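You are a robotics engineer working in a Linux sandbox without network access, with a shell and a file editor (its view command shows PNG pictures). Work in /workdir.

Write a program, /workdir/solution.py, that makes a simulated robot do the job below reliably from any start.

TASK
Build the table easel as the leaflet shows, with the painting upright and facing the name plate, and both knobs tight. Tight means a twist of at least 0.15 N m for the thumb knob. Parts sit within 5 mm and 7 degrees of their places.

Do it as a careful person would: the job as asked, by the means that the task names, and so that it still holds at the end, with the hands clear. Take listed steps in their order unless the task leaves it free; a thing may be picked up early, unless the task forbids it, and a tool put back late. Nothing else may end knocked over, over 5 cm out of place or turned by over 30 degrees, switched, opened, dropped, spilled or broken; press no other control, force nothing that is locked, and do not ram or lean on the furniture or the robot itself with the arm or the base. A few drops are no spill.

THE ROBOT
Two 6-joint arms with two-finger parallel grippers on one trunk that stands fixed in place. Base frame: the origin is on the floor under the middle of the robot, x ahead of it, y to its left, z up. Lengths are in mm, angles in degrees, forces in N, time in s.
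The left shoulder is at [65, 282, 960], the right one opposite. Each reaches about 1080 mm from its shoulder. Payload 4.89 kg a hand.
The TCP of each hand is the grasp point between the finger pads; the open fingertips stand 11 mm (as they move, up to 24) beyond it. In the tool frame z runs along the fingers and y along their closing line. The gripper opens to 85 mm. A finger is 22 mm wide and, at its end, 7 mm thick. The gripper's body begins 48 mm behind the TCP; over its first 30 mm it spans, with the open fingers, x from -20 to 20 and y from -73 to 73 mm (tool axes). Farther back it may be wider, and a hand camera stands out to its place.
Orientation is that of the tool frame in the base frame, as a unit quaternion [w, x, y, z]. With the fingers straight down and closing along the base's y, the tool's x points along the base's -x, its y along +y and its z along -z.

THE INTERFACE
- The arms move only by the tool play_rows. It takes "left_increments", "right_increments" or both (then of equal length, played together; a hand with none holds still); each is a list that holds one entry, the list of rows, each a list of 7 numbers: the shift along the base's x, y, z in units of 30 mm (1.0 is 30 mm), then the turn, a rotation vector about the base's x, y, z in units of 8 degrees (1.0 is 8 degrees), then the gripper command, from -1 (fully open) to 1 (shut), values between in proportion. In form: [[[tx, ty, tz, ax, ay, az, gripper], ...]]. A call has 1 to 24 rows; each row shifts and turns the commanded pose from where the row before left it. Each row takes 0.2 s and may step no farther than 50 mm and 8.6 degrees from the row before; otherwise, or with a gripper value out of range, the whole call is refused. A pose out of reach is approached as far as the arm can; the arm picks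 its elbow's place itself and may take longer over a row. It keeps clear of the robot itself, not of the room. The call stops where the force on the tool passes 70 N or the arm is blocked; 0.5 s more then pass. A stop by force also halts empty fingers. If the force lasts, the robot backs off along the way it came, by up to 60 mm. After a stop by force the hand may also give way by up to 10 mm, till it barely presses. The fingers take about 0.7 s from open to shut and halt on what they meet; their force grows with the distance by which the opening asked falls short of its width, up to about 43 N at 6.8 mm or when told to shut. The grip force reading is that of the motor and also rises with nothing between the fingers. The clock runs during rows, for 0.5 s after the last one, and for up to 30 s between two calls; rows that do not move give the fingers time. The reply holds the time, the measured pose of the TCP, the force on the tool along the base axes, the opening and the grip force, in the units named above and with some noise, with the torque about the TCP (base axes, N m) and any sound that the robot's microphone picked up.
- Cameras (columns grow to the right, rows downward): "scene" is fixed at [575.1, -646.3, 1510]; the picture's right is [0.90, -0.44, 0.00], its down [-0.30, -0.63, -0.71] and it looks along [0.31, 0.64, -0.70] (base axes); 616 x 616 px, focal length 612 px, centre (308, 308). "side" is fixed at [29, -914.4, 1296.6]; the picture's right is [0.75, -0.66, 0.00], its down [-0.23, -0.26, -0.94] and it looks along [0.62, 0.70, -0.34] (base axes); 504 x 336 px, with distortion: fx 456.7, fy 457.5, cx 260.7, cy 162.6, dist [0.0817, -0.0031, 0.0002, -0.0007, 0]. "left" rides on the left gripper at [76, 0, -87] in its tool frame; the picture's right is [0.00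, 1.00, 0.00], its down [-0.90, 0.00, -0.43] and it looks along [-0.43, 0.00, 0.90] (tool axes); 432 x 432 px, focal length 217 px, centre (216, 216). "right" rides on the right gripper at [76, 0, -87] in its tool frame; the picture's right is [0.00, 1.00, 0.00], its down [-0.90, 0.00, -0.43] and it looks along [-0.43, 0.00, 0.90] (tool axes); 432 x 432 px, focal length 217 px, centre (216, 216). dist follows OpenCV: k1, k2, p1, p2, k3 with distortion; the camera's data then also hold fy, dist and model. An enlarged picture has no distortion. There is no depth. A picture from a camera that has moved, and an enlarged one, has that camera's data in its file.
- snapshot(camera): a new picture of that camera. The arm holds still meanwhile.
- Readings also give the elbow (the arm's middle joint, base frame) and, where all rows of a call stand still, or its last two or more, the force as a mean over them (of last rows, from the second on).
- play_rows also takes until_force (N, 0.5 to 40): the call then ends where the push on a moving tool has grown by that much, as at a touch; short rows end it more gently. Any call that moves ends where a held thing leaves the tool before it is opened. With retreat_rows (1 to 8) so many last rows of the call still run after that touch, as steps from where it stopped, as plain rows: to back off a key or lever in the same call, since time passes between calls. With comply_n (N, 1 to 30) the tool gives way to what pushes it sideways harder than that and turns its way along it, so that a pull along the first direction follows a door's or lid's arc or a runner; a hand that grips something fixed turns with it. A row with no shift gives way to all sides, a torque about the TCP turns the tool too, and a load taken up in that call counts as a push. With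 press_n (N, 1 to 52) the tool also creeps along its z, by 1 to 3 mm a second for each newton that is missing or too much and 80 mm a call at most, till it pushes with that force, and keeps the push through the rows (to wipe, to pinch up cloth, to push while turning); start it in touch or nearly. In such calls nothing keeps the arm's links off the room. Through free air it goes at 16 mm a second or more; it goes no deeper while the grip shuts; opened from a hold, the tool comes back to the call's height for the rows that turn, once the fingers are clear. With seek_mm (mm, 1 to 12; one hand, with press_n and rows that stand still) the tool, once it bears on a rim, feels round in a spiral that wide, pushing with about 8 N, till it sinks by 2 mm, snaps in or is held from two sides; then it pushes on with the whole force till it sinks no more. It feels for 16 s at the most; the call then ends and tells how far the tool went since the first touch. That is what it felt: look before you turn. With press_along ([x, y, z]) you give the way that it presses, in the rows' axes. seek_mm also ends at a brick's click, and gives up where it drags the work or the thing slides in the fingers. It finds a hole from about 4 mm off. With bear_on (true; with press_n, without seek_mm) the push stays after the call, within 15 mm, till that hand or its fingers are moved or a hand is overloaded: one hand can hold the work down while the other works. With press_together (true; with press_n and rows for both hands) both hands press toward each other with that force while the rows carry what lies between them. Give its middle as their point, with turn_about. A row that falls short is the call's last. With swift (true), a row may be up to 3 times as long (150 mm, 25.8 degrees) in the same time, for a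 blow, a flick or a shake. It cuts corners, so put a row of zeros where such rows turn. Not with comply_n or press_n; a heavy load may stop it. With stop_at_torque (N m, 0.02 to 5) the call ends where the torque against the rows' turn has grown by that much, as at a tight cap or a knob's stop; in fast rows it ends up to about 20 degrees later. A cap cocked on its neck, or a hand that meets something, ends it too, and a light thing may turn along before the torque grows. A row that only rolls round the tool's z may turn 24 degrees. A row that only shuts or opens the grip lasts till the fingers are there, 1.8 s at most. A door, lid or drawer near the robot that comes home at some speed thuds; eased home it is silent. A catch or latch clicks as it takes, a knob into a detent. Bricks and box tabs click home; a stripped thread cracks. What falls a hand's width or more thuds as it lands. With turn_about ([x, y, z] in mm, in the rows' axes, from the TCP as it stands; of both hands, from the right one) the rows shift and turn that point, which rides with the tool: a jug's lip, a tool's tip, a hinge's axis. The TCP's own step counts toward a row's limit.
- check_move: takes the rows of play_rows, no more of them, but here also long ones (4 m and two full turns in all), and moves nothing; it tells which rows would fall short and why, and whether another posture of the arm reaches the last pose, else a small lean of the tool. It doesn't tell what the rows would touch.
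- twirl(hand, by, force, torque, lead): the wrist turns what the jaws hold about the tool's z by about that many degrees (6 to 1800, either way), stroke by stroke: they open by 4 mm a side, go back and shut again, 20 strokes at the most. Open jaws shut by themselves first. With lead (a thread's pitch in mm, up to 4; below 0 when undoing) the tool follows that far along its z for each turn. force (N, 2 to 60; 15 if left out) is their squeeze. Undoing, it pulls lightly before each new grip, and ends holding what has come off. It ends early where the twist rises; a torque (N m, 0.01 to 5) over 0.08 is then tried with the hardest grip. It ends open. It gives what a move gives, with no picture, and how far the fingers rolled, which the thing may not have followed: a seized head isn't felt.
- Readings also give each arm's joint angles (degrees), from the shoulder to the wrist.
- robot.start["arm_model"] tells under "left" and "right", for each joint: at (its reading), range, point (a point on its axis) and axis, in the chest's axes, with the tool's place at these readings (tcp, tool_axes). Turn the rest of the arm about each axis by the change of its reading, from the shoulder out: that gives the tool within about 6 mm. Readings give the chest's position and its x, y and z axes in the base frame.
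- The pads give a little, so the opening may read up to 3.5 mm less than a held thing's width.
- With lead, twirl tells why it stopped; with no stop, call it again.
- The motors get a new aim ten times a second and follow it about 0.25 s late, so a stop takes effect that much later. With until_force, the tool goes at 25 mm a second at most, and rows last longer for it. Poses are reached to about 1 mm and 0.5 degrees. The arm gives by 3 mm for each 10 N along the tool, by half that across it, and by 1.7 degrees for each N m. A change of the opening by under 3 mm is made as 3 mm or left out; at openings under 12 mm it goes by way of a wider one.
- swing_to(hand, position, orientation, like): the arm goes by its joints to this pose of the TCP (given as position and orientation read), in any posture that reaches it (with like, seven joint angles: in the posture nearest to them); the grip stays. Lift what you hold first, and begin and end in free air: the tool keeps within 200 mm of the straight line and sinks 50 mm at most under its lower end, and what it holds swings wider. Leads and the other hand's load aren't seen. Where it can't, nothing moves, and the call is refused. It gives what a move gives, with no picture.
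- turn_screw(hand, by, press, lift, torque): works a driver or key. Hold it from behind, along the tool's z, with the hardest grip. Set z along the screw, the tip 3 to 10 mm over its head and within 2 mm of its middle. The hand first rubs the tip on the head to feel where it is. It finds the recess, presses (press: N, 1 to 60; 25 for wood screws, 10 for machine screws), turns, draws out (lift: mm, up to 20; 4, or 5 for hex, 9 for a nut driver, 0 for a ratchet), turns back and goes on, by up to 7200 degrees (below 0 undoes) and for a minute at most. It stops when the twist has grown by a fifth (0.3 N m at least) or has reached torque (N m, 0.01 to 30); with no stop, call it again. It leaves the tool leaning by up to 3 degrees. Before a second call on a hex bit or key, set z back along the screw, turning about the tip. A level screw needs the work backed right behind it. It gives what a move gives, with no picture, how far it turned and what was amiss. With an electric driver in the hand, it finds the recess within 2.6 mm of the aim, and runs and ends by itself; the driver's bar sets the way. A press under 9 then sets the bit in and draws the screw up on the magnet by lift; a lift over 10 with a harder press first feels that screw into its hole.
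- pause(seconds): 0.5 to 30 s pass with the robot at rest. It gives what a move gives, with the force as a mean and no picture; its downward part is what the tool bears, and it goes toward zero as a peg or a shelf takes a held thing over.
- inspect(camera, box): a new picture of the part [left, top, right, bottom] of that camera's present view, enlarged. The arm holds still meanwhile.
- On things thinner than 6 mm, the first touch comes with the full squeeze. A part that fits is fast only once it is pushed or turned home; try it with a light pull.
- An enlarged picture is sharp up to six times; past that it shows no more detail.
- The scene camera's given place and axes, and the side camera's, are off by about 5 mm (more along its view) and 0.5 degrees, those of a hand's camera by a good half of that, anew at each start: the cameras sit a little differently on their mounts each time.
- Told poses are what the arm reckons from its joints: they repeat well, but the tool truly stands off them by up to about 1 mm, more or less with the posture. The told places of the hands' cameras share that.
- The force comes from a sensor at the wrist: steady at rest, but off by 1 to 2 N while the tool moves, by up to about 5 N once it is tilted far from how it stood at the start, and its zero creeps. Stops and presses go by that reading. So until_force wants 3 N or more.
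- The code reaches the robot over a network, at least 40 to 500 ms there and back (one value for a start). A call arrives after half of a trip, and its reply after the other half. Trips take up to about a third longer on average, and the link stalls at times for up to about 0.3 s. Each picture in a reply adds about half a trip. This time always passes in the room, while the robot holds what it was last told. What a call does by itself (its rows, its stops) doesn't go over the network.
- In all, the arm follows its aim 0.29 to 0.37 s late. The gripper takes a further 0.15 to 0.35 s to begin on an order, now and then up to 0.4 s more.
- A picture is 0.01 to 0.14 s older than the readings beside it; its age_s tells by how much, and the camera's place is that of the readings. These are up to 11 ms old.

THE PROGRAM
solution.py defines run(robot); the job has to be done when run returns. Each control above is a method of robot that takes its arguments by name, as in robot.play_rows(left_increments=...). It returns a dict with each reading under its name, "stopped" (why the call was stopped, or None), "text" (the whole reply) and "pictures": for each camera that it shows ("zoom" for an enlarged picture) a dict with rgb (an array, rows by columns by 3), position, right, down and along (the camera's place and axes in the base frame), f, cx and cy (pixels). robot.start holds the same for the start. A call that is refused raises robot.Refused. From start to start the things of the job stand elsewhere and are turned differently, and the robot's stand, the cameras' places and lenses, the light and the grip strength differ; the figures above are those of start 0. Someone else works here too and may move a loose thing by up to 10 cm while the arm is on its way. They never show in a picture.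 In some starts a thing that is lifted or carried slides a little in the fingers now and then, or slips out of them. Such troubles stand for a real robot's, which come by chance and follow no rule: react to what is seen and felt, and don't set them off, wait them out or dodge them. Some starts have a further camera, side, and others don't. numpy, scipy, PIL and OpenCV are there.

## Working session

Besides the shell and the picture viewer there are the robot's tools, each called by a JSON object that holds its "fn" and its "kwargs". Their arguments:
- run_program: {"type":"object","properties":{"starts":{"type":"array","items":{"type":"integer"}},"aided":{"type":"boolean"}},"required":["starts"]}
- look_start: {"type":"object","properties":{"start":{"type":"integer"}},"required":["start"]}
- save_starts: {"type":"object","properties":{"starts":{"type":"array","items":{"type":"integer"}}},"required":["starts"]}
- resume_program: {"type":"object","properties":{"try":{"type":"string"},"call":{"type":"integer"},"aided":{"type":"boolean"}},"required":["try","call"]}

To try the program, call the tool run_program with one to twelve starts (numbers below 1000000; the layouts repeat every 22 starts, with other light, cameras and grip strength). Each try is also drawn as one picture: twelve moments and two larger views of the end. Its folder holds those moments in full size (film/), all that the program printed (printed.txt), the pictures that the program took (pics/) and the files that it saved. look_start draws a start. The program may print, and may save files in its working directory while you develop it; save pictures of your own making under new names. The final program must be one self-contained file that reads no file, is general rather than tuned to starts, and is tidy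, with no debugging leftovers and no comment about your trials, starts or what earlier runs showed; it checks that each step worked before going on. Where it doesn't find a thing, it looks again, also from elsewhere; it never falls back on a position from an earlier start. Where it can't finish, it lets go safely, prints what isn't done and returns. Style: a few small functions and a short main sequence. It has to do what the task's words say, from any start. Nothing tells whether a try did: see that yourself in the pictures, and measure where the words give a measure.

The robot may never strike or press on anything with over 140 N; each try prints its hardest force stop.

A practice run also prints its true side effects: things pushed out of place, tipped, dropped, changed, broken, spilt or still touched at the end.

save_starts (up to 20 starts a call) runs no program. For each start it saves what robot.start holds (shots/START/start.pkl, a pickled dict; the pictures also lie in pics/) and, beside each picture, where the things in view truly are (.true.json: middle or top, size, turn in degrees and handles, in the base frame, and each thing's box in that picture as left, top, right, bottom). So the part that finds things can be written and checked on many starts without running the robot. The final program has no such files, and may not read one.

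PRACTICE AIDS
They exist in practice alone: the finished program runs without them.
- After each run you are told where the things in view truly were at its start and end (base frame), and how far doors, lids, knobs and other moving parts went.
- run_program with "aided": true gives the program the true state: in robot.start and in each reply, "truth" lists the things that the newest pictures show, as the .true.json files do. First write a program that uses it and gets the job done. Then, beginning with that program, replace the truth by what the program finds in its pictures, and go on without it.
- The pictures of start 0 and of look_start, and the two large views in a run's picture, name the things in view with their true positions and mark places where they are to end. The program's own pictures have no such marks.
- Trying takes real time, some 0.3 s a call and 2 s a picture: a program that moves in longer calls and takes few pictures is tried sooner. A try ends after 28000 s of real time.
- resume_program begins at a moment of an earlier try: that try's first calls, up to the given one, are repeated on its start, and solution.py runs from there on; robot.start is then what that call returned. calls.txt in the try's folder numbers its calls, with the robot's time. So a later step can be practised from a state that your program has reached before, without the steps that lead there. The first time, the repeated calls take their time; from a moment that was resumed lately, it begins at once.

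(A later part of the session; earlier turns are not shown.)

```bash
cd /workdir; cat dev/b_vision.py dev/c_robot.py
```

```text
# ---------------------------------------------------------------- fitting parts to pictures

class View:
    """A picture, its camera's pose, and the balls of the robot that may hide things in it."""

    def __init__(self, picture, eye, balls):
        self.rgb, self.eye, self.balls = picture['rgb'], eye, balls
        self.f, self.centre = picture['f'], np.array([picture['cx'], picture['cy']]) - 0.5
        self.image = 16 * np.sqrt(self.rgb.astype(np.float32) + 8)

    def project(self, points):
        p = carry(inv(self.eye), points)
        return self.centre + self.f * p[..., :2] / np.maximum(p[..., 2:], 1)

    def sample(self, pixels):
        u, v = np.clip(pixels, -9, 9999).astype(np.float32).reshape(len(pixels), -1, 2).transpose(2, 0, 1)
        values = cv2.remap(self.image, u, v, cv2.INTER_LINEAR, borderMode=cv2.BORDER_REPLICATE)
        return values.reshape(*pixels.shape[:-1], 3)

    def shows(self, points, border=5):
        """Which points lie in the picture and not behind the robot."""
        pixels = self.project(points)
        inside = ((pixels > border) & (pixels < np.array(self.rgb.shape[1::-1]) - border)).all(1)
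        rays, balls = points[inside] - self.eye[:3, 3], self.balls[:, :3] - self.eye[:3, 3]
        along = np.clip(rays @ balls.T, 0, (rays ** 2).sum(1, keepdims=True)) / norm(rays, axis=1, keepdims=True)
        miss = (balls ** 2).sum(1) - 2 * along * (rays @ balls.T) / norm(rays, axis=1, keepdims=True) + along ** 2
        inside[inside] = (miss > (self.balls[:, 3] + 1) ** 2).all(1)
        return inside


def visible_edges(part, view, others):
    """Points and directions of those edges of a part that the view shows."""
    samples, eye = EDGES[part.kind], view.eye[:3, 3]
    sight = carry(inv(part.T), eye) - samples[:, :3]
    one, two = (samples[:, 6:9] * sight).sum(1) > 0, (samples[:, 9:12] * sight).sum(1) > 0
    samples = samples[np.where(samples[:, 12] > 0, one != two, one | two)]
    points, directions = carry(part.T, samples[:, :3]), samples[:, 3:6] @ part.T[:3, :3].T
    seen = view.shows(points) & ~Solids([part, *others]).hide(eye, points)
    return points[seen], directions[seen]


def edge_profiles(part, views, others, reach):
    """For each visible edge point: pixels moved per unit twist, and the contrast across the edge."""
    gains, profiles = [np.zeros((0, 6))], [np.zeros((0, 2 * reach + 1))]
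    for view in views:
        points, directions = visible_edges(part, view, others)
        if not len(points):
            continue
        pixels = view.project(points)
        along = view.project(points + 0.1 * directions) - pixels
        along /= norm(along, axis=1, keepdims=True) + 1e-9
        across = along[:, ::-1] * (1, -1)
        gain = np.stack([((view.project(points + 0.01 * e) - pixels) * across).sum(1) for e in (X, Y, Z)], 1) * 100
        grid = (pixels[:, None, None] + np.arange(-reach - 3, reach + 4)[:, None, None] * across[:, None, None]
                + np.arange(-2, 3)[:, None] * along[:, None, None])
        contrast = norm(gaussian_filter1d(view.sample(grid).mean(2), 1.0, axis=1, order=1), axis=2)[:, 3:-3]
        gains.append(np.c_[gain, np.cross(points, gain)])
        profiles.append(contrast)
    return np.vstack(gains), np.vstack(profiles)


def edge_offsets(profiles, width):
    """Where the nearest clear edge lies in each profile (pixels), and how much it is trusted."""
    reach, rows = profiles.shape[1] // 2, np.arange(len(profiles))
    middle = profiles[:, 1:-1]
    peaks = middle * (middle >= profiles[:, :-2]) * (middle > profiles[:, 2:])
    best = (peaks * np.exp(-0.5 * (np.arange(1 - reach, reach) / width) ** 2)).argmax(1)
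    a, b, c = (profiles[rows, best + k] for k in range(3))
    offsets = best + 1 - reach + np.clip(0.5 * (c - a) / (2 * b - a - c + 1e-6), -0.5, 0.5)
    clear = peaks[rows, best] ** 2 / (peaks[rows, best] ** 2 + 3.0 ** 2)
    return offsets, clear / (1 + (offsets / (0.6 * width)) ** 2) ** 2


def best_step(gains, profiles, steps=6):
    """The grid point, within one unit each way, that lays the most edge points on contrast."""
    reach, every = profiles.shape[1] // 2, len(gains) // 300 + 1
    gains, profiles = gains[::every], profiles[::every]
    slack = int(np.median(norm(gains, axis=1)) / steps * 0.6)
    support = maximum_filter1d(profiles / (profiles + 6.0), 2 * slack + 1, axis=1)
    support = gaussian_filter1d(support, 0.5 + slack / 2, axis=1)
    grid = np.array(list(product(np.linspace(-1, 1, 2 * steps + 1), repeat=3)))
    columns = np.clip(np.rint(grid @ gains.T).astype(int) + reach, 0, 2 * reach)
    score = support[np.arange(len(gains)), columns].mean(1)
    return grid[(score * (1 - 0.02 * (grid ** 2).sum(1))).argmax()]


def fit(part, views, others, freedoms):
    """Moves a part onto its edges in the views; gives the share of them that was found.

    freedoms are twists, each as large as its doubt; the first three are searched through.
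    """
    freedoms, moved = np.array(freedoms), np.zeros(len(freedoms))
    start = part.T
    for scale in (1.0, 0.25):
        gains, _ = edge_profiles(part, views, others, 1)
        if len(gains) < 8:
            return 0.0
        reach = int(min(150, np.abs(gains @ freedoms[:3].T).sum(1).max() * scale)) + 4
        gains, profiles = edge_profiles(part, views, others, reach)
        moved[:3] += scale * best_step(gains @ freedoms[:3].T * scale, profiles)
        part.T = flow(moved @ freedoms) @ start
    for width in (4.0, 3.0, 2.0, 2.0, 1.5):
        gains, profiles = edge_profiles(part, views, others, 9)
        offsets, trust = edge_offsets(profiles, width)
        gains = gains @ freedoms.T
        weighted = gains.T * trust / 4.0
        moved += np.linalg.solve(weighted @ gains + np.eye(len(moved)), weighted @ offsets - moved)
        part.T = flow(moved @ freedoms) @ start
    return float(np.mean((trust > 0.12) & (np.abs(offsets) < 1.2))) if len(trust) >= 8 else 0.0


def lying(part, mm=8.0, degrees=5.0, loose=0.3):
    """Freedoms of a part that rests on something level; loose is the doubt of height and tilt."""
    foot = part.at()
    return [twist(mm * X), twist(mm * Y), twist(axis=degrees * Z, about=part.middle()), twist(loose * Z),
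            twist(axis=loose * X, about=foot), twist(axis=loose * Y, about=foot)]


def lens_error(part, views, others):
    """The twist (tool frame) by which a hand's camera sits off, from several views of one part."""
    prior = np.r_[[3.0] * 3, [0.006] * 3, [20.0] * 2, 0.5, 0.002, 0.002, 0.2]
    normal, right = np.diag(prior ** -2), np.zeros(12)
    centre = part.at()
    about = np.array([twist(e) for e in (X, Y, Z)] + [twist(axis=np.degrees(e), about=centre) for e in (X, Y, Z)]).T
    for view in views:
        copy = Part(part.kind, part.T)
        if fit(copy, [view], others, lying(copy, 12, 4, 2.5)) < 0.4:
            continue
        gains, profiles = edge_profiles(copy, [view], others, 9)
        gains = gains @ about
        doubt = inv(gains.T * edge_offsets(profiles, 1.5)[1] / 4 @ gains + 1e-3 * np.eye(6))
        weight = inv(doubt + np.diag([0.3] * 3 + [0.001] * 3) ** 2)
        R, eye = view.tool[:3, :3], view.eye[:3, 3]
        camera = np.array([twist(e) for e in R.T] + [twist(axis=np.degrees(e), about=eye) for e in R.T]).T
        model = np.c_[-inv(about) @ camera, np.eye(6)]
        d, r = gap(part.T, copy.T)
        normal += model.T @ weight @ model
        right += model.T @ weight @ np.r_[d, np.radians(r)]
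    solution = np.linalg.solve(normal, right)
    part.T = flow(about @ solution[6:]) @ part.T
    return solution[:3], np.degrees(solution[3:6])


# ---------------------------------------------------------------- the hands

def camera_pose(picture):
    T = shift(*picture['position'])
    T[:3, :3] = Rotation.from_matrix(np.c_[picture['right'], picture['down'], picture['along']]).as_matrix()
    return T


class Hand:
    """One arm with its gripper and camera."""

    def __init__(self, cell, name, side):
        self.cell, self.name, self.side = cell, name, side
        self.aim = self.pose()                                  # the commanded pose
        self.opening, self.asked = 85.0, 85.0
        self.held = self.hold = None                            # a part, and its pose in the tool frame
        self.picture = cell.robot.start['pictures'][name]
        self.mount = inv(self.aim) @ camera_pose(self.picture)  # the camera as told
        self.lens = self.mount                                  # the camera as calibrated
        self.home = tool((440, side * 400, 1060))

    def reading(self, what):
        return self.cell.readings[f'{self.name}_{what}']

    def pose(self):
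        T = shift(*self.reading('position'))
        T[:3, :3] = Rotation.from_quat(np.roll(self.reading('orientation'), -1)).as_matrix()
        return T

    def balls(self, T=None, opening=None):
        """The balls of gripper, wrist and forearm with the tool at T; None if out of reach."""
        q = joints(self.side, self.aim if T is None else T)
        if q is None and T is not None:
            return None
        balls = gripper(self.opening if opening is None else opening)
        balls[:, :3] = carry(self.aim if T is None else T, balls[:, :3])
        return balls if q is None else np.r_[balls, links(self.side, q)[1]]

    def room(self, T, solids, opening=None, load=None):
        """The least distance of the arm at T, and of its load (tool frame), from the solids."""
        balls = self.balls(T, opening)
        if balls is None:
            return -1e3
        if load is not None:
            balls = np.r_[balls, np.c_[carry(T, load), np.zeros(len(load))]]
        return (np.minimum(solids.distance(balls[:, :3]), balls[:, 2] - TABLE + 4) - balls[:, 3]).min()

    def note(self, reply):
        self.cell.readings.update(reply)
        if self.held:
            self.held.T = self.pose() @ self.hold
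        return reply['stopped']

    def follow(self, poses, rest=0, **options):
        """Plays rows through these poses and tells why they stopped early, if they did."""
        poses = list(poses) + [poses[-1] if poses else self.aim] * rest
        for i in range(0, len(poses), 24):
            path = [self.aim] + poses[i:i + 24]
            rows = [[*(d / 30).tolist(), *(r / 8).tolist(), 1 - self.asked / 42.5]
                    for d, r in map(gap, path, path[1:])]
            stopped = self.note(self.cell.robot.play_rows(**{f'{self.name}_increments': [rows]}, **options))
            self.aim = self.pose() if stopped else path[-1]
            if stopped and "row's line" in stopped:
                way = path[-1][:3, 3] - path[0][:3, 3]
                self.aim = shift(*way * (way @ (self.aim - path[0])[:3, 3]) / (way @ way)) @ path[0]
            if stopped:
                return stopped
        return None

    def move(self, T, step=40.0, rest=0):
        """Goes straight to T."""
        self.glide(line(self.aim, T, step), rest)

    def glide(self, poses, rest=0):
        stopped = self.follow(poses, rest)
        if stopped:
            raise Trouble(f'the {self.name} hand {stopped}')

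    def open(self, opening):
        self.asked = float(np.clip(opening, 0, 85))
        self.follow([self.aim])
        self.opening = float(np.clip(self.reading('opening'), 0, 85))

    def raised(self, T, height):
        """Joint angles for T lifted by this much, and drawn in as far as the reach demands."""
        inward = (60, self.side * 420, T[2, 3]) - T[:3, 3]
        for pull in range(0, 260, 20):
            q = joints(self.side, shift(*height * Z + pull * inward / norm(inward)) @ T)
            if q is not None:
                return q
        raise Trouble(f'the {self.name} hand cannot reach there')

    def route(self, goal):
        """Poses that lead to the goal, over the lowest height that clears everything."""
        solids = self.cell.solids(but=[self.held])
        load = carry(self.hold, EDGES[self.held.kind][::4, :3]) if self.held else None
        ends = [self.room(T, solids, load=load) for T in (self.aim, goal)]
        best = (-1e9, None)
        for height in (0, 830, 880, 930, 980, 1030, 1080, 1130, 1180):
            stops = [self.raised(T, max(0, h - T[2, 3])) for T, h in
                     ((self.aim, 0), (self.aim, height), (goal, height), (goal, 0))]
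            path = []
            for a, b in zip(stops, stops[1:]):
                n = int(np.abs((b - a) * (1000, 900, 600, 400, 400, 200)).sum() / 22) + 1
                path += [links(self.side, a + (b - a) * k / n)[0] for k in range(1, n + 1)]
            spare = min(self.room(T, solids, load=load) - min(25, *(end - 2 + 0.25 * norm((T - E)[:3, 3])
                        for end, E in zip(ends, (self.aim, goal)))) for T in path)
            best = max(best, (spare, path), key=lambda option: option[0])
            if spare >= 0:
                break
        rows = [self.aim]
        for T, following in zip(best[1], best[1][1:]):
            d, r = gap(rows[-1], following)
            if norm(d) > 44 or norm(r) > 8:
                rows += line(rows[-1], T, 46, 8.3)
        return rows[1:] + line(rows[-1], goal, 46, 8.3)

    def travel(self, goal, rest=0):
        """Goes to the goal through free air, with the other hand at home."""
        for other in self.cell.hands:
            if other is not self and goal is not self.home and norm((other.aim - other.home)[:3, 3]) > 5:
                other.travel(other.home)
        self.glide(self.route(goal), rest)

    def look(self, points=None, margin=0.0):
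        """A picture from the hand's camera, enlarged to these points if any are given."""
        box = window(self.picture, self.aim @ self.lens, points, margin)
        picture = self.cell.robot.inspect(camera=self.name, box=box)['pictures']['zoom']
        T = camera_pose(picture) @ inv(self.mount)
        balls = self.balls()
        view = View(picture, T @ self.lens, balls[norm(balls[:, :3] - carry(T, self.lens[:3, 3]), axis=1) > 45])
        view.tool = T
        return view


def window(picture, eye, points, margin):
    """The square of a camera's picture that holds these points and a margin (mm) around them."""
    size = picture['rgb'].shape[0]
    if points is None:
        return [0, 0, size, size]
    p = carry(inv(eye), points)
    pixels = np.clip((picture['cx'], picture['cy']) + picture['f'] * p[:, :2] / np.maximum(p[:, 2:], 1), 0, size)
    side = int(np.clip(np.ptp(pixels, axis=0).max() + 2 * margin * picture['f'] / p[:, 2].mean(), size / 5, size))
    left, top = np.clip((pixels.min(0) + pixels.max(0) - side) / 2, 0, size - side).astype(int).tolist()
    return [left, top, left + side, top + side]


class Cell:
    """The robot and what it knows of the table."""

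    def __init__(self, robot):
        self.robot, self.readings, self.parts = robot, dict(robot.start), {}
        self.hands = [Hand(self, 'left', 1), Hand(self, 'right', -1)]

    def others(self, *but):
        return [part for part in self.parts.values() if part not in but]

    def solids(self, but=()):
        return Solids(self.others(*but))

    def look(self, points=None, margin=0.0):
        """A picture from the scene camera, enlarged to these points if any are given."""
        start = self.robot.start['pictures']['scene']
        box = window(start, camera_pose(start), points, margin)
        picture = self.robot.inspect(camera='scene', box=box)['pictures']['zoom']
        return View(picture, camera_pose(picture), np.vstack([hand.balls() for hand in self.hands]))
```

```bash
cd /workdir; cat dev/d_plan.py dev/t_truth.py dev/t_collect.py dev/lib.py dev/o_plan.py; nproc
```

```text
# ---------------------------------------------------------------- planning

SOCKET = 10.0                            # the sockets' floor above the table
# The leaflet's steps in order: each part's seat in the base's frame.
SEATS = {
    'post 1': (SPAN, POST_LINE, SOCKET), 'post 2': (-SPAN, POST_LINE, SOCKET),
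    'collar 1': (SPAN, POST_LINE, 30), 'collar 2': (-SPAN, POST_LINE, 30),
    'ledge': (0, POST_LINE, 50),
    'painting': (0, POST_LINE, 60),
    'bar': (0, POST_LINE, 144),
    'rail': (0, POST_LINE, SOCKET + SHOULDER),
    'knob 1': (SPAN, POST_LINE, SOCKET + SHOULDER + 12), 'knob 2': (-SPAN, POST_LINE, SOCKET + SHOULDER + 12),
    'crest': (0, POST_LINE, SOCKET + SHOULDER + 3),
    'plate': (0, SLOT_LINE, 20),
}
# Heights above the table at which a part's underside is clear of everything that it goes onto.
ENTRY = {'post': 30, 'painting': 68, 'crest': SOCKET + SHOULDER + 12, 'plate': 30}
ENTRY.update(dict.fromkeys(('collar', 'ledge', 'bar', 'rail', 'knob'), SOCKET + 186))
# Turns about z under which a part looks the same.
ALIKE = {'post': (0, 90, 180, 270), 'collar': (0, 90, 180, 270), 'knob': range(0, 360, 30),
         'ledge': (0, 180), 'bar': (0, 180), 'rail': (0, 180)}
FLAT = ('collar', 'knob', 'ledge', 'bar', 'rail')
LIFT = 30.0


class Grip:
    """Where the tool stands in a part's frame, the width that it holds, and how awkward that is."""

    def __init__(self, point, yaw, lean, width, depth=None, floor=2.5, cost=0.0):
        s, c = abs(np.sin(np.radians(lean))), np.cos(np.radians(lean))
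        if depth is None:                # as deep as the floor allows
            depth = (point[2] - floor - 11 * s) / c
        self.T = tool(point, yaw, lean) @ shift(z=depth - fingertip(width))
        self.lean, self.width, self.open = lean, width, min(width + 18, 85)
        self.cost = cost + abs(lean) / 10


def bar_grips(width, height):
    return [Grip((x, 0, height / 2), yaw, lean, width, cost=abs(x) / 20)
            for x in (0, -20, 20, -45, 45) for yaw in (0, 180) for lean in (0, 15, 30)]


def hole_grips(kind, y, hole):
    """Grips for dragging: a corner of one finger in a square hole, the other finger outside."""
    half, grips = SIZE[kind] / 2, []
    for end, lean in product((1, -1), (25, 35, 42)):
        s, c = np.sin(np.radians(lean)), np.cos(np.radians(lean))
        for out, wall in ((end * X, half[0] - SPAN), (Y, half[1] - y), (-Y, half[1] + y)):
            width = wall - hole / 2
            for ahead in (np.cross(out, Z), np.cross(Z, out)):
                corner = ((end * SPAN, y, 2 * half[2] + 1.2 - hole * s * c) + out * (wall - width / 2)
                          + ahead * hole * (s * s - 0.5))
                yaw = np.degrees(np.arctan2(ahead[1], ahead[0]))
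                grips.append(Grip(corner + 11 * (c * ahead + s * Z), yaw, lean, width, 0, cost=40 / width))
                grips[-1].open = width + 8
    return grips


GRIPS = {
    'post': [Grip((0, 0, SHOULDER - 18), yaw, lean, 14, 14) for yaw in ALIKE['post'] for lean in (0, 15, 30, 40)],
    'collar': [Grip((0, 0, 12), yaw, lean, 28) for yaw in ALIKE['collar'] for lean in (0, 35, 42)],
    'knob': [Grip((0, 0, 11), yaw, lean, 26.5, floor=4 - lean / 25) for yaw in ALIKE['knob'] for lean in (0, 20, 38)],
    'ledge': bar_grips(42, 18), 'bar': bar_grips(28, 16), 'rail': bar_grips(26, 12),
    'painting': [Grip((x, 0, 77), yaw, lean, 6, 13, cost=abs(x) / 20)
                 for x in (0, -30, 30) for yaw in (0, 180) for lean in (0, 15, 30)],
    'crest': [Grip((0, 0, 42), yaw, lean, 12, 12) for yaw in (0, 180) for lean in (0, 15, 30, 40)]
    + [Grip((0, 0, 36), yaw, lean, 50, 10, cost=6) for yaw in (90, 270) for lean in (0, 25)],
    'plate': [Grip((0, 0, 25), 90, lean, 70, floor=13) for lean in (15, 22, 30, 40)]
    + [Grip((0, 0, 25), 270, -36, 70, floor=13)],
}
DRAGS = {'base': hole_grips('base', POST_LINE, 15), 'ledge': hole_grips('ledge', 0, 15.4),
         'bar': hole_grips('bar', 0, 15.4)}


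def strain(hand, poses, solids, opening):
    """How awkward these tool poses are for the arm; infinite if out of reach or in collision."""
    angles = [joints(hand.side, T) for T in poses]
    if any(q is None for q in angles):
        return np.inf
    room = min(hand.room(T, solids, opening) for T in poses)
    elbow, roll = np.degrees(min(q[2] for q in angles)), np.degrees(max(abs(q[5]) for q in angles))
    return np.inf if room < 2 else max(0, 35 - elbow) / 5 + (roll / 110) ** 3 + max(0, 6 - room)


def plan_carry(cell, part, goal, rise, before, after, seating=True):
    """The best (cost, hand, grip, goal) to lift a part from among 'before' and lower it among 'after'.

    Without 'before', only the setting down is planned.
    """
    best = (np.inf, None, None, None)
    for grip, hand in product(GRIPS[part.kind], cell.hands):
        if grip.cost >= best[0] or (seating and part.kind == 'knob' and grip.lean):
            continue
        cost = grip.cost
        if before:
            cost += strain(hand, [shift(z=z) @ part.T @ grip.T for z in (0, LIFT)], before, grip.open)
        for yaw in ALIKE.get(part.kind, (0,)) if seating and before else (0,):
            if cost < best[0]:
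                end = goal @ turn(yaw * Z)
                poses = [shift(z=z) @ end @ grip.T for z in np.linspace(0, rise, int(rise / 35) + 2)]
                total = cost + strain(hand, poses, after, min(grip.width + 8, 85))
                best = min(best, (total, hand, grip, end), key=lambda option: option[0])
    return best


def plan_seating(cell, name, site, away=(), source=None):
    """plan_carry for a step, with the easel built up to it on this site and some parts away."""
    part, done = cell.parts[name], list(SEATS)[:list(SEATS).index(name)]
    built = [Part('base', site)] + [Part(cell.parts[n].kind, site @ shift(*SEATS[n])) for n in done]
    solids = Solids(built + cell.others(part, *away, *(cell.parts[n] for n in done + ['base'])))
    rise = ENTRY[part.kind] - SEATS[name][2] + 22
    source = source or (None if part in away else part)
    return plan_carry(cell, source or part, site @ shift(*SEATS[name]), rise, source and solids, solids)


def plan_drag(cell, part, goal, away=()):
    """The best (cost, hand, grip) to drag a part to the goal by one of its holes."""
    path, solids = [part.T] + line(part.T, goal, 30, 10), cell.solids(but=[part, *away])
    path += [shift(z=15) @ part.T, shift(z=15) @ goal]
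    return min(((grip.cost + strain(hand, [T @ grip.T for T in path], solids, grip.open), hand, grip)
                for grip, hand in product(DRAGS[part.kind], cell.hands)), key=lambda option: option[0])


def sweep(part, goal):
    return Solids([Part(part.kind, T) for T in [part.T] + line(part.T, goal, 20, 8)])


def on_table(cell, kind, T, margin):
    corners = carry(T, oblong(*SIZE[kind][:2], 0))[:, :2]
    return ((corners > cell.table[0] + margin) & (corners < cell.table[1] - margin)).all()


def choose_site(cell):
    """Where both arms can work on the base, and the parts that have to make way for it."""
    base, options = cell.parts['base'], []
    others = cell.others(base)
    outlines = [part.points(5) for part in others]
    spots = [shift(x, y, TABLE) @ turn((heading(base.T) + yaw) * Z)
             for x, y, yaw in product(range(660, 841, 20), range(-160, 161, 20), range(-90, 91, 15))]
    for site in [base.T] + spots:
        posts = carry(site, [SEATS['post 1'], SEATS['post 2']])
        left, right = (norm(posts[:, :2] - (60, y), axis=1) for y in (420, -420))
        stretch = max(left.mean(), right.mean(), np.minimum(left, right).max())
        if stretch > 870 or not on_table(cell, 'base', site, 8):
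            continue
        swept = sweep(base, site)
        tower = Solids([Part('rail', site @ shift(y=POST_LINE))])
        away = [part for part, outline in zip(others, outlines) if swept.distance(outline).min() < 10
                or (part.kind in FLAT and tower.distance(part.at()[None])[0] < 70)]
        if all(part.kind in FLAT for part in away):
            d, r = gap(base.T, site)
            cost = 10 * len(away) + norm(d) / 50 + norm(r) / 30 + max(0, max(stretch, right.max()) - 830) / 8
            options.append((cost, site, away))
    best, tried = (np.inf, None, None), 0
    for cost, site, away in sorted(options, key=lambda option: option[0]):
        if site is not base.T:
            cost += plan_drag(cell, base, site, away)[0]
        for name in ('plate', 'knob 1', 'knob 2', 'painting', 'crest', *list(SEATS)[:5], 'bar', 'rail'):
            if cost < best[0]:
                step = plan_seating(cell, name, site, away)[0]
                if np.isinf(step) and cell.parts[name].kind in FLAT:
                    step = 10 + plan_seating(cell, name, site, [*away, cell.parts[name]])[0]
                cost += step * 0.5
        best = min(best, (cost, site, away), key=lambda option: option[0])
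        tried += np.isfinite(best[0])
        if tried >= 12:
            break
    if best[1] is None:
        raise Trouble('there is no place for the base within reach of both arms')
    return best[1:]


def free_spots(cell, name, site):
    """Places on the table, nearest first, that are out of the way and from which the part can be seated."""
    part, base = cell.parts[name], cell.parts['base']
    taken, swept = cell.solids(but=[part]), sweep(base, site)
    outline = EDGES[part.kind][::5, :3]
    yaws = range(0, 360, 30) if part.kind != 'knob' else (heading(part.T),)
    spots = [(np.hypot(x - part.T[0, 3], y - part.T[1, 3]) + abs((yaw - heading(part.T) + 180) % 360 - 180) / 2, x, y, yaw)
             for x, y, yaw in product(range(600, 921, 25), range(-650, 651, 25), yaws)]
    for _, x, y, yaw in sorted(spots):
        T = shift(x, y, TABLE) @ turn(yaw * Z)
        if np.hypot(x - 60, abs(y) - 420) < 880 and on_table(cell, part.kind, T, 25):
            points = carry(T, outline)
            if min(taken.distance(points).min(), swept.distance(points).min()) > 24:
                if plan_seating(cell, name, site, source=Part(part.kind, T))[0] < 9:
                    yield T


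NAMES = {'easel base': 'base', 'easel post': 'post', 'collar': 'collar', 'easel ledge': 'ledge', 'panel painting': 'painting',
         'clamp bar': 'bar', 'top rail': 'rail', 'sun crest': 'crest', 'stamped name plate': 'plate', 'thumb knob': 'knob',
         'post block': 'post block', 'panel block': 'panel block'}


def true_parts(things):
    parts = {}
    for t in things:
        kind = NAMES.get(t['name'])
        if kind:
            name = kind
            if kind in ('post', 'collar', 'knob'):
                name = kind + (' 2' if kind + ' 1' in parts else ' 1')
            parts[name] = Part(kind, shift(*t['centre'][:2], t['foot_top_z'][0]) @ turn(t['yaw'] * Z))
    if 'panel block' not in parts and 'plate' in parts and 'painting' in parts:
        parts['panel block'] = Part('panel block', shift(*(parts['plate'].at() + parts['painting'].at())[:2] / 2, 740) @ turn(heading(parts['plate'].T) * Z))
    if 'post block' not in parts and 'crest' in parts:
        parts['post block'] = Part('post block', shift(*parts['crest'].at()[:2], 740) @ turn(heading(parts['crest'].T) * Z))
    return parts


def dump(view):
    return dict(rgb=view.rgb, eye=view.eye, balls=view.balls, f=view.f, cx=view.centre[0] + .5, cy=view.centre[1] + .5, tool=getattr(view, 'tool', None))


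def undump(d):
    v = View(d, d['eye'], d['balls']); v.tool = d['tool']
    return v


def overlay(view, parts, others=(), scale=1, color=(0, 255, 0)):
    im = cv2.resize(view.rgb, None, fx=scale, fy=scale, interpolation=cv2.INTER_CUBIC)
    for p in parts:
        pts, _ = visible_edges(p, view, [o for o in others if o is not p])
        for u, v in (view.project(pts) + .5) * scale - .5:
            cv2.circle(im, (int(round(u * 16)), int(round(v * 16))), 12, color, -1, cv2.LINE_AA, 4)
    return im


def aimed(hand, target, yaw, lean, distance, row=-0.25):
    T = tool((0, 0, 0), yaw, lean)
    eye = T @ hand.lens
    ray = eye[:3, 2] + row * eye[:3, 1]
    return shift(*target - eye[:3, 3] - distance * ray / norm(ray)) @ T


def run(robot):
    import pickle
    cell = Cell(robot)
    cell.parts = true_parts(robot.start['truth'])
    out = {'truth': robot.start['truth'], 'survey': [], 'calib': {}, 'close': []}
    for h in cell.hands:
        h.travel(h.home)
    out['survey'].append(dump(cell.look()))
    for h in cell.hands:
        for y in (130, 400):
            h.travel(tool((740, h.side * y, 1080), 0, -8), rest=2)
            out['survey'].append(dump(h.look()))
        base = cell.parts['base']
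        views = []
        for yaw, lean, dist in ((0, 0, 260), (70, 10, 260), (-70, 10, 260), (0, 25, 260), (110, 0, 260), (-110, 0, 260), (0, -15, 260), (40, 0, 260), (-40, 0, 260)):
            T = aimed(h, base.middle(), yaw, lean, dist)
            if h.room(T, cell.solids()) > 15:
                h.travel(T, rest=3)
                views.append(dump(h.look(base.points(), 15)))
        out['calib'][h.name] = views
        for name, part in cell.parts.items():
            if part.at()[1] * h.side > 0 and name in ('knob 1', 'knob 2', 'rail', 'crest', 'collar 1', 'ledge', 'bar', 'post 1', 'plate', 'painting'):
                for yaw, lean in ((0, -10), (0, 5), (0, 20), (0, 35)):
                    T = aimed(h, part.middle(), yaw, lean, 170 + SIZE[part.kind].max() / 4)
                    if h.room(T, cell.solids()) > 15:
                        h.travel(T, rest=3)
                        out['close'].append((name, h.name, dump(h.look(part.points(), 12))))
                        break
    out['mount'] = {h.name: h.mount for h in cell.hands}
    pickle.dump(out, open('data.pkl', 'wb'))
import glob, os
_d=os.path.dirname(os.path.abspath(__file__))
for _f in sorted(glob.glob(_d+'/[a-h]_*.py'))+[_d+'/t_truth.py']:
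    exec(compile(open(_f).read(),_f,'exec'))
import pickle, time
from PIL import Image
np.set_printoptions(precision=2,suppress=True,linewidth=160)
def sheet(ims,cols,f='/tmp/m.png'):
    h=max(i.shape[0] for i in ims); w=max(i.shape[1] for i in ims)
    M=np.zeros((-(-len(ims)//cols)*h,cols*w,3),'u1')
    for k,i in enumerate(ims): M[k//cols*h:k//cols*h+i.shape[0],k%cols*w:k%cols*w+i.shape[1]]=i
    Image.fromarray(M).save(f)
from lib import *
import json, sys
class R: pass
def mk(s):
    r=R(); r.start=pickle.load(open(f'../shots/{s}/start.pkl','rb'))
    T={}
    for c in r.start['pictures']:
        for t in json.load(open(f'../shots/{s}/pics/000_{c}.true.json'))['things']: T[(t['name'],tuple(t['centre']))]=t
    cell=Cell(r); cell.parts=true_parts(T.values())
    edge=[580,590,580,625,560,580,590,585,580,585,585,575,585,585,580,580,560,570,565,565][s]
    cell.table=np.array([[edge,-520],[1000,540]])
    return cell
if __name__=='__main__':
  for s in map(int,sys.argv[1:]):
    cell=mk(s); t=time.time(); base=cell.parts['base']
    try: site,away=choose_site(cell)
    except Trouble as e: print(s,e,time.time()-t); continue
    nm={id(p):n for n,p in cell.parts.items()}
    print(s,'site',site[:2,3],round(heading(site)),'from',base.T[:2,3],round(heading(base.T)),[nm[id(p)] for p in away],'t %.1f'%(time.time()-t),end=' ')
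    c,h,g=plan_drag(cell,base,site,away); print('drag %.1f'%c,h.name,g.lean,g.width)
    out=[]
    for n in SEATS:
        c,h,g,e=plan_seating(cell,n,site,away)
        out.append(f'{n}:{c:.0f}'+(f'{h.name[0]}{g.lean}' if h else ''))
    print('     ',' '.join(out))
2
```

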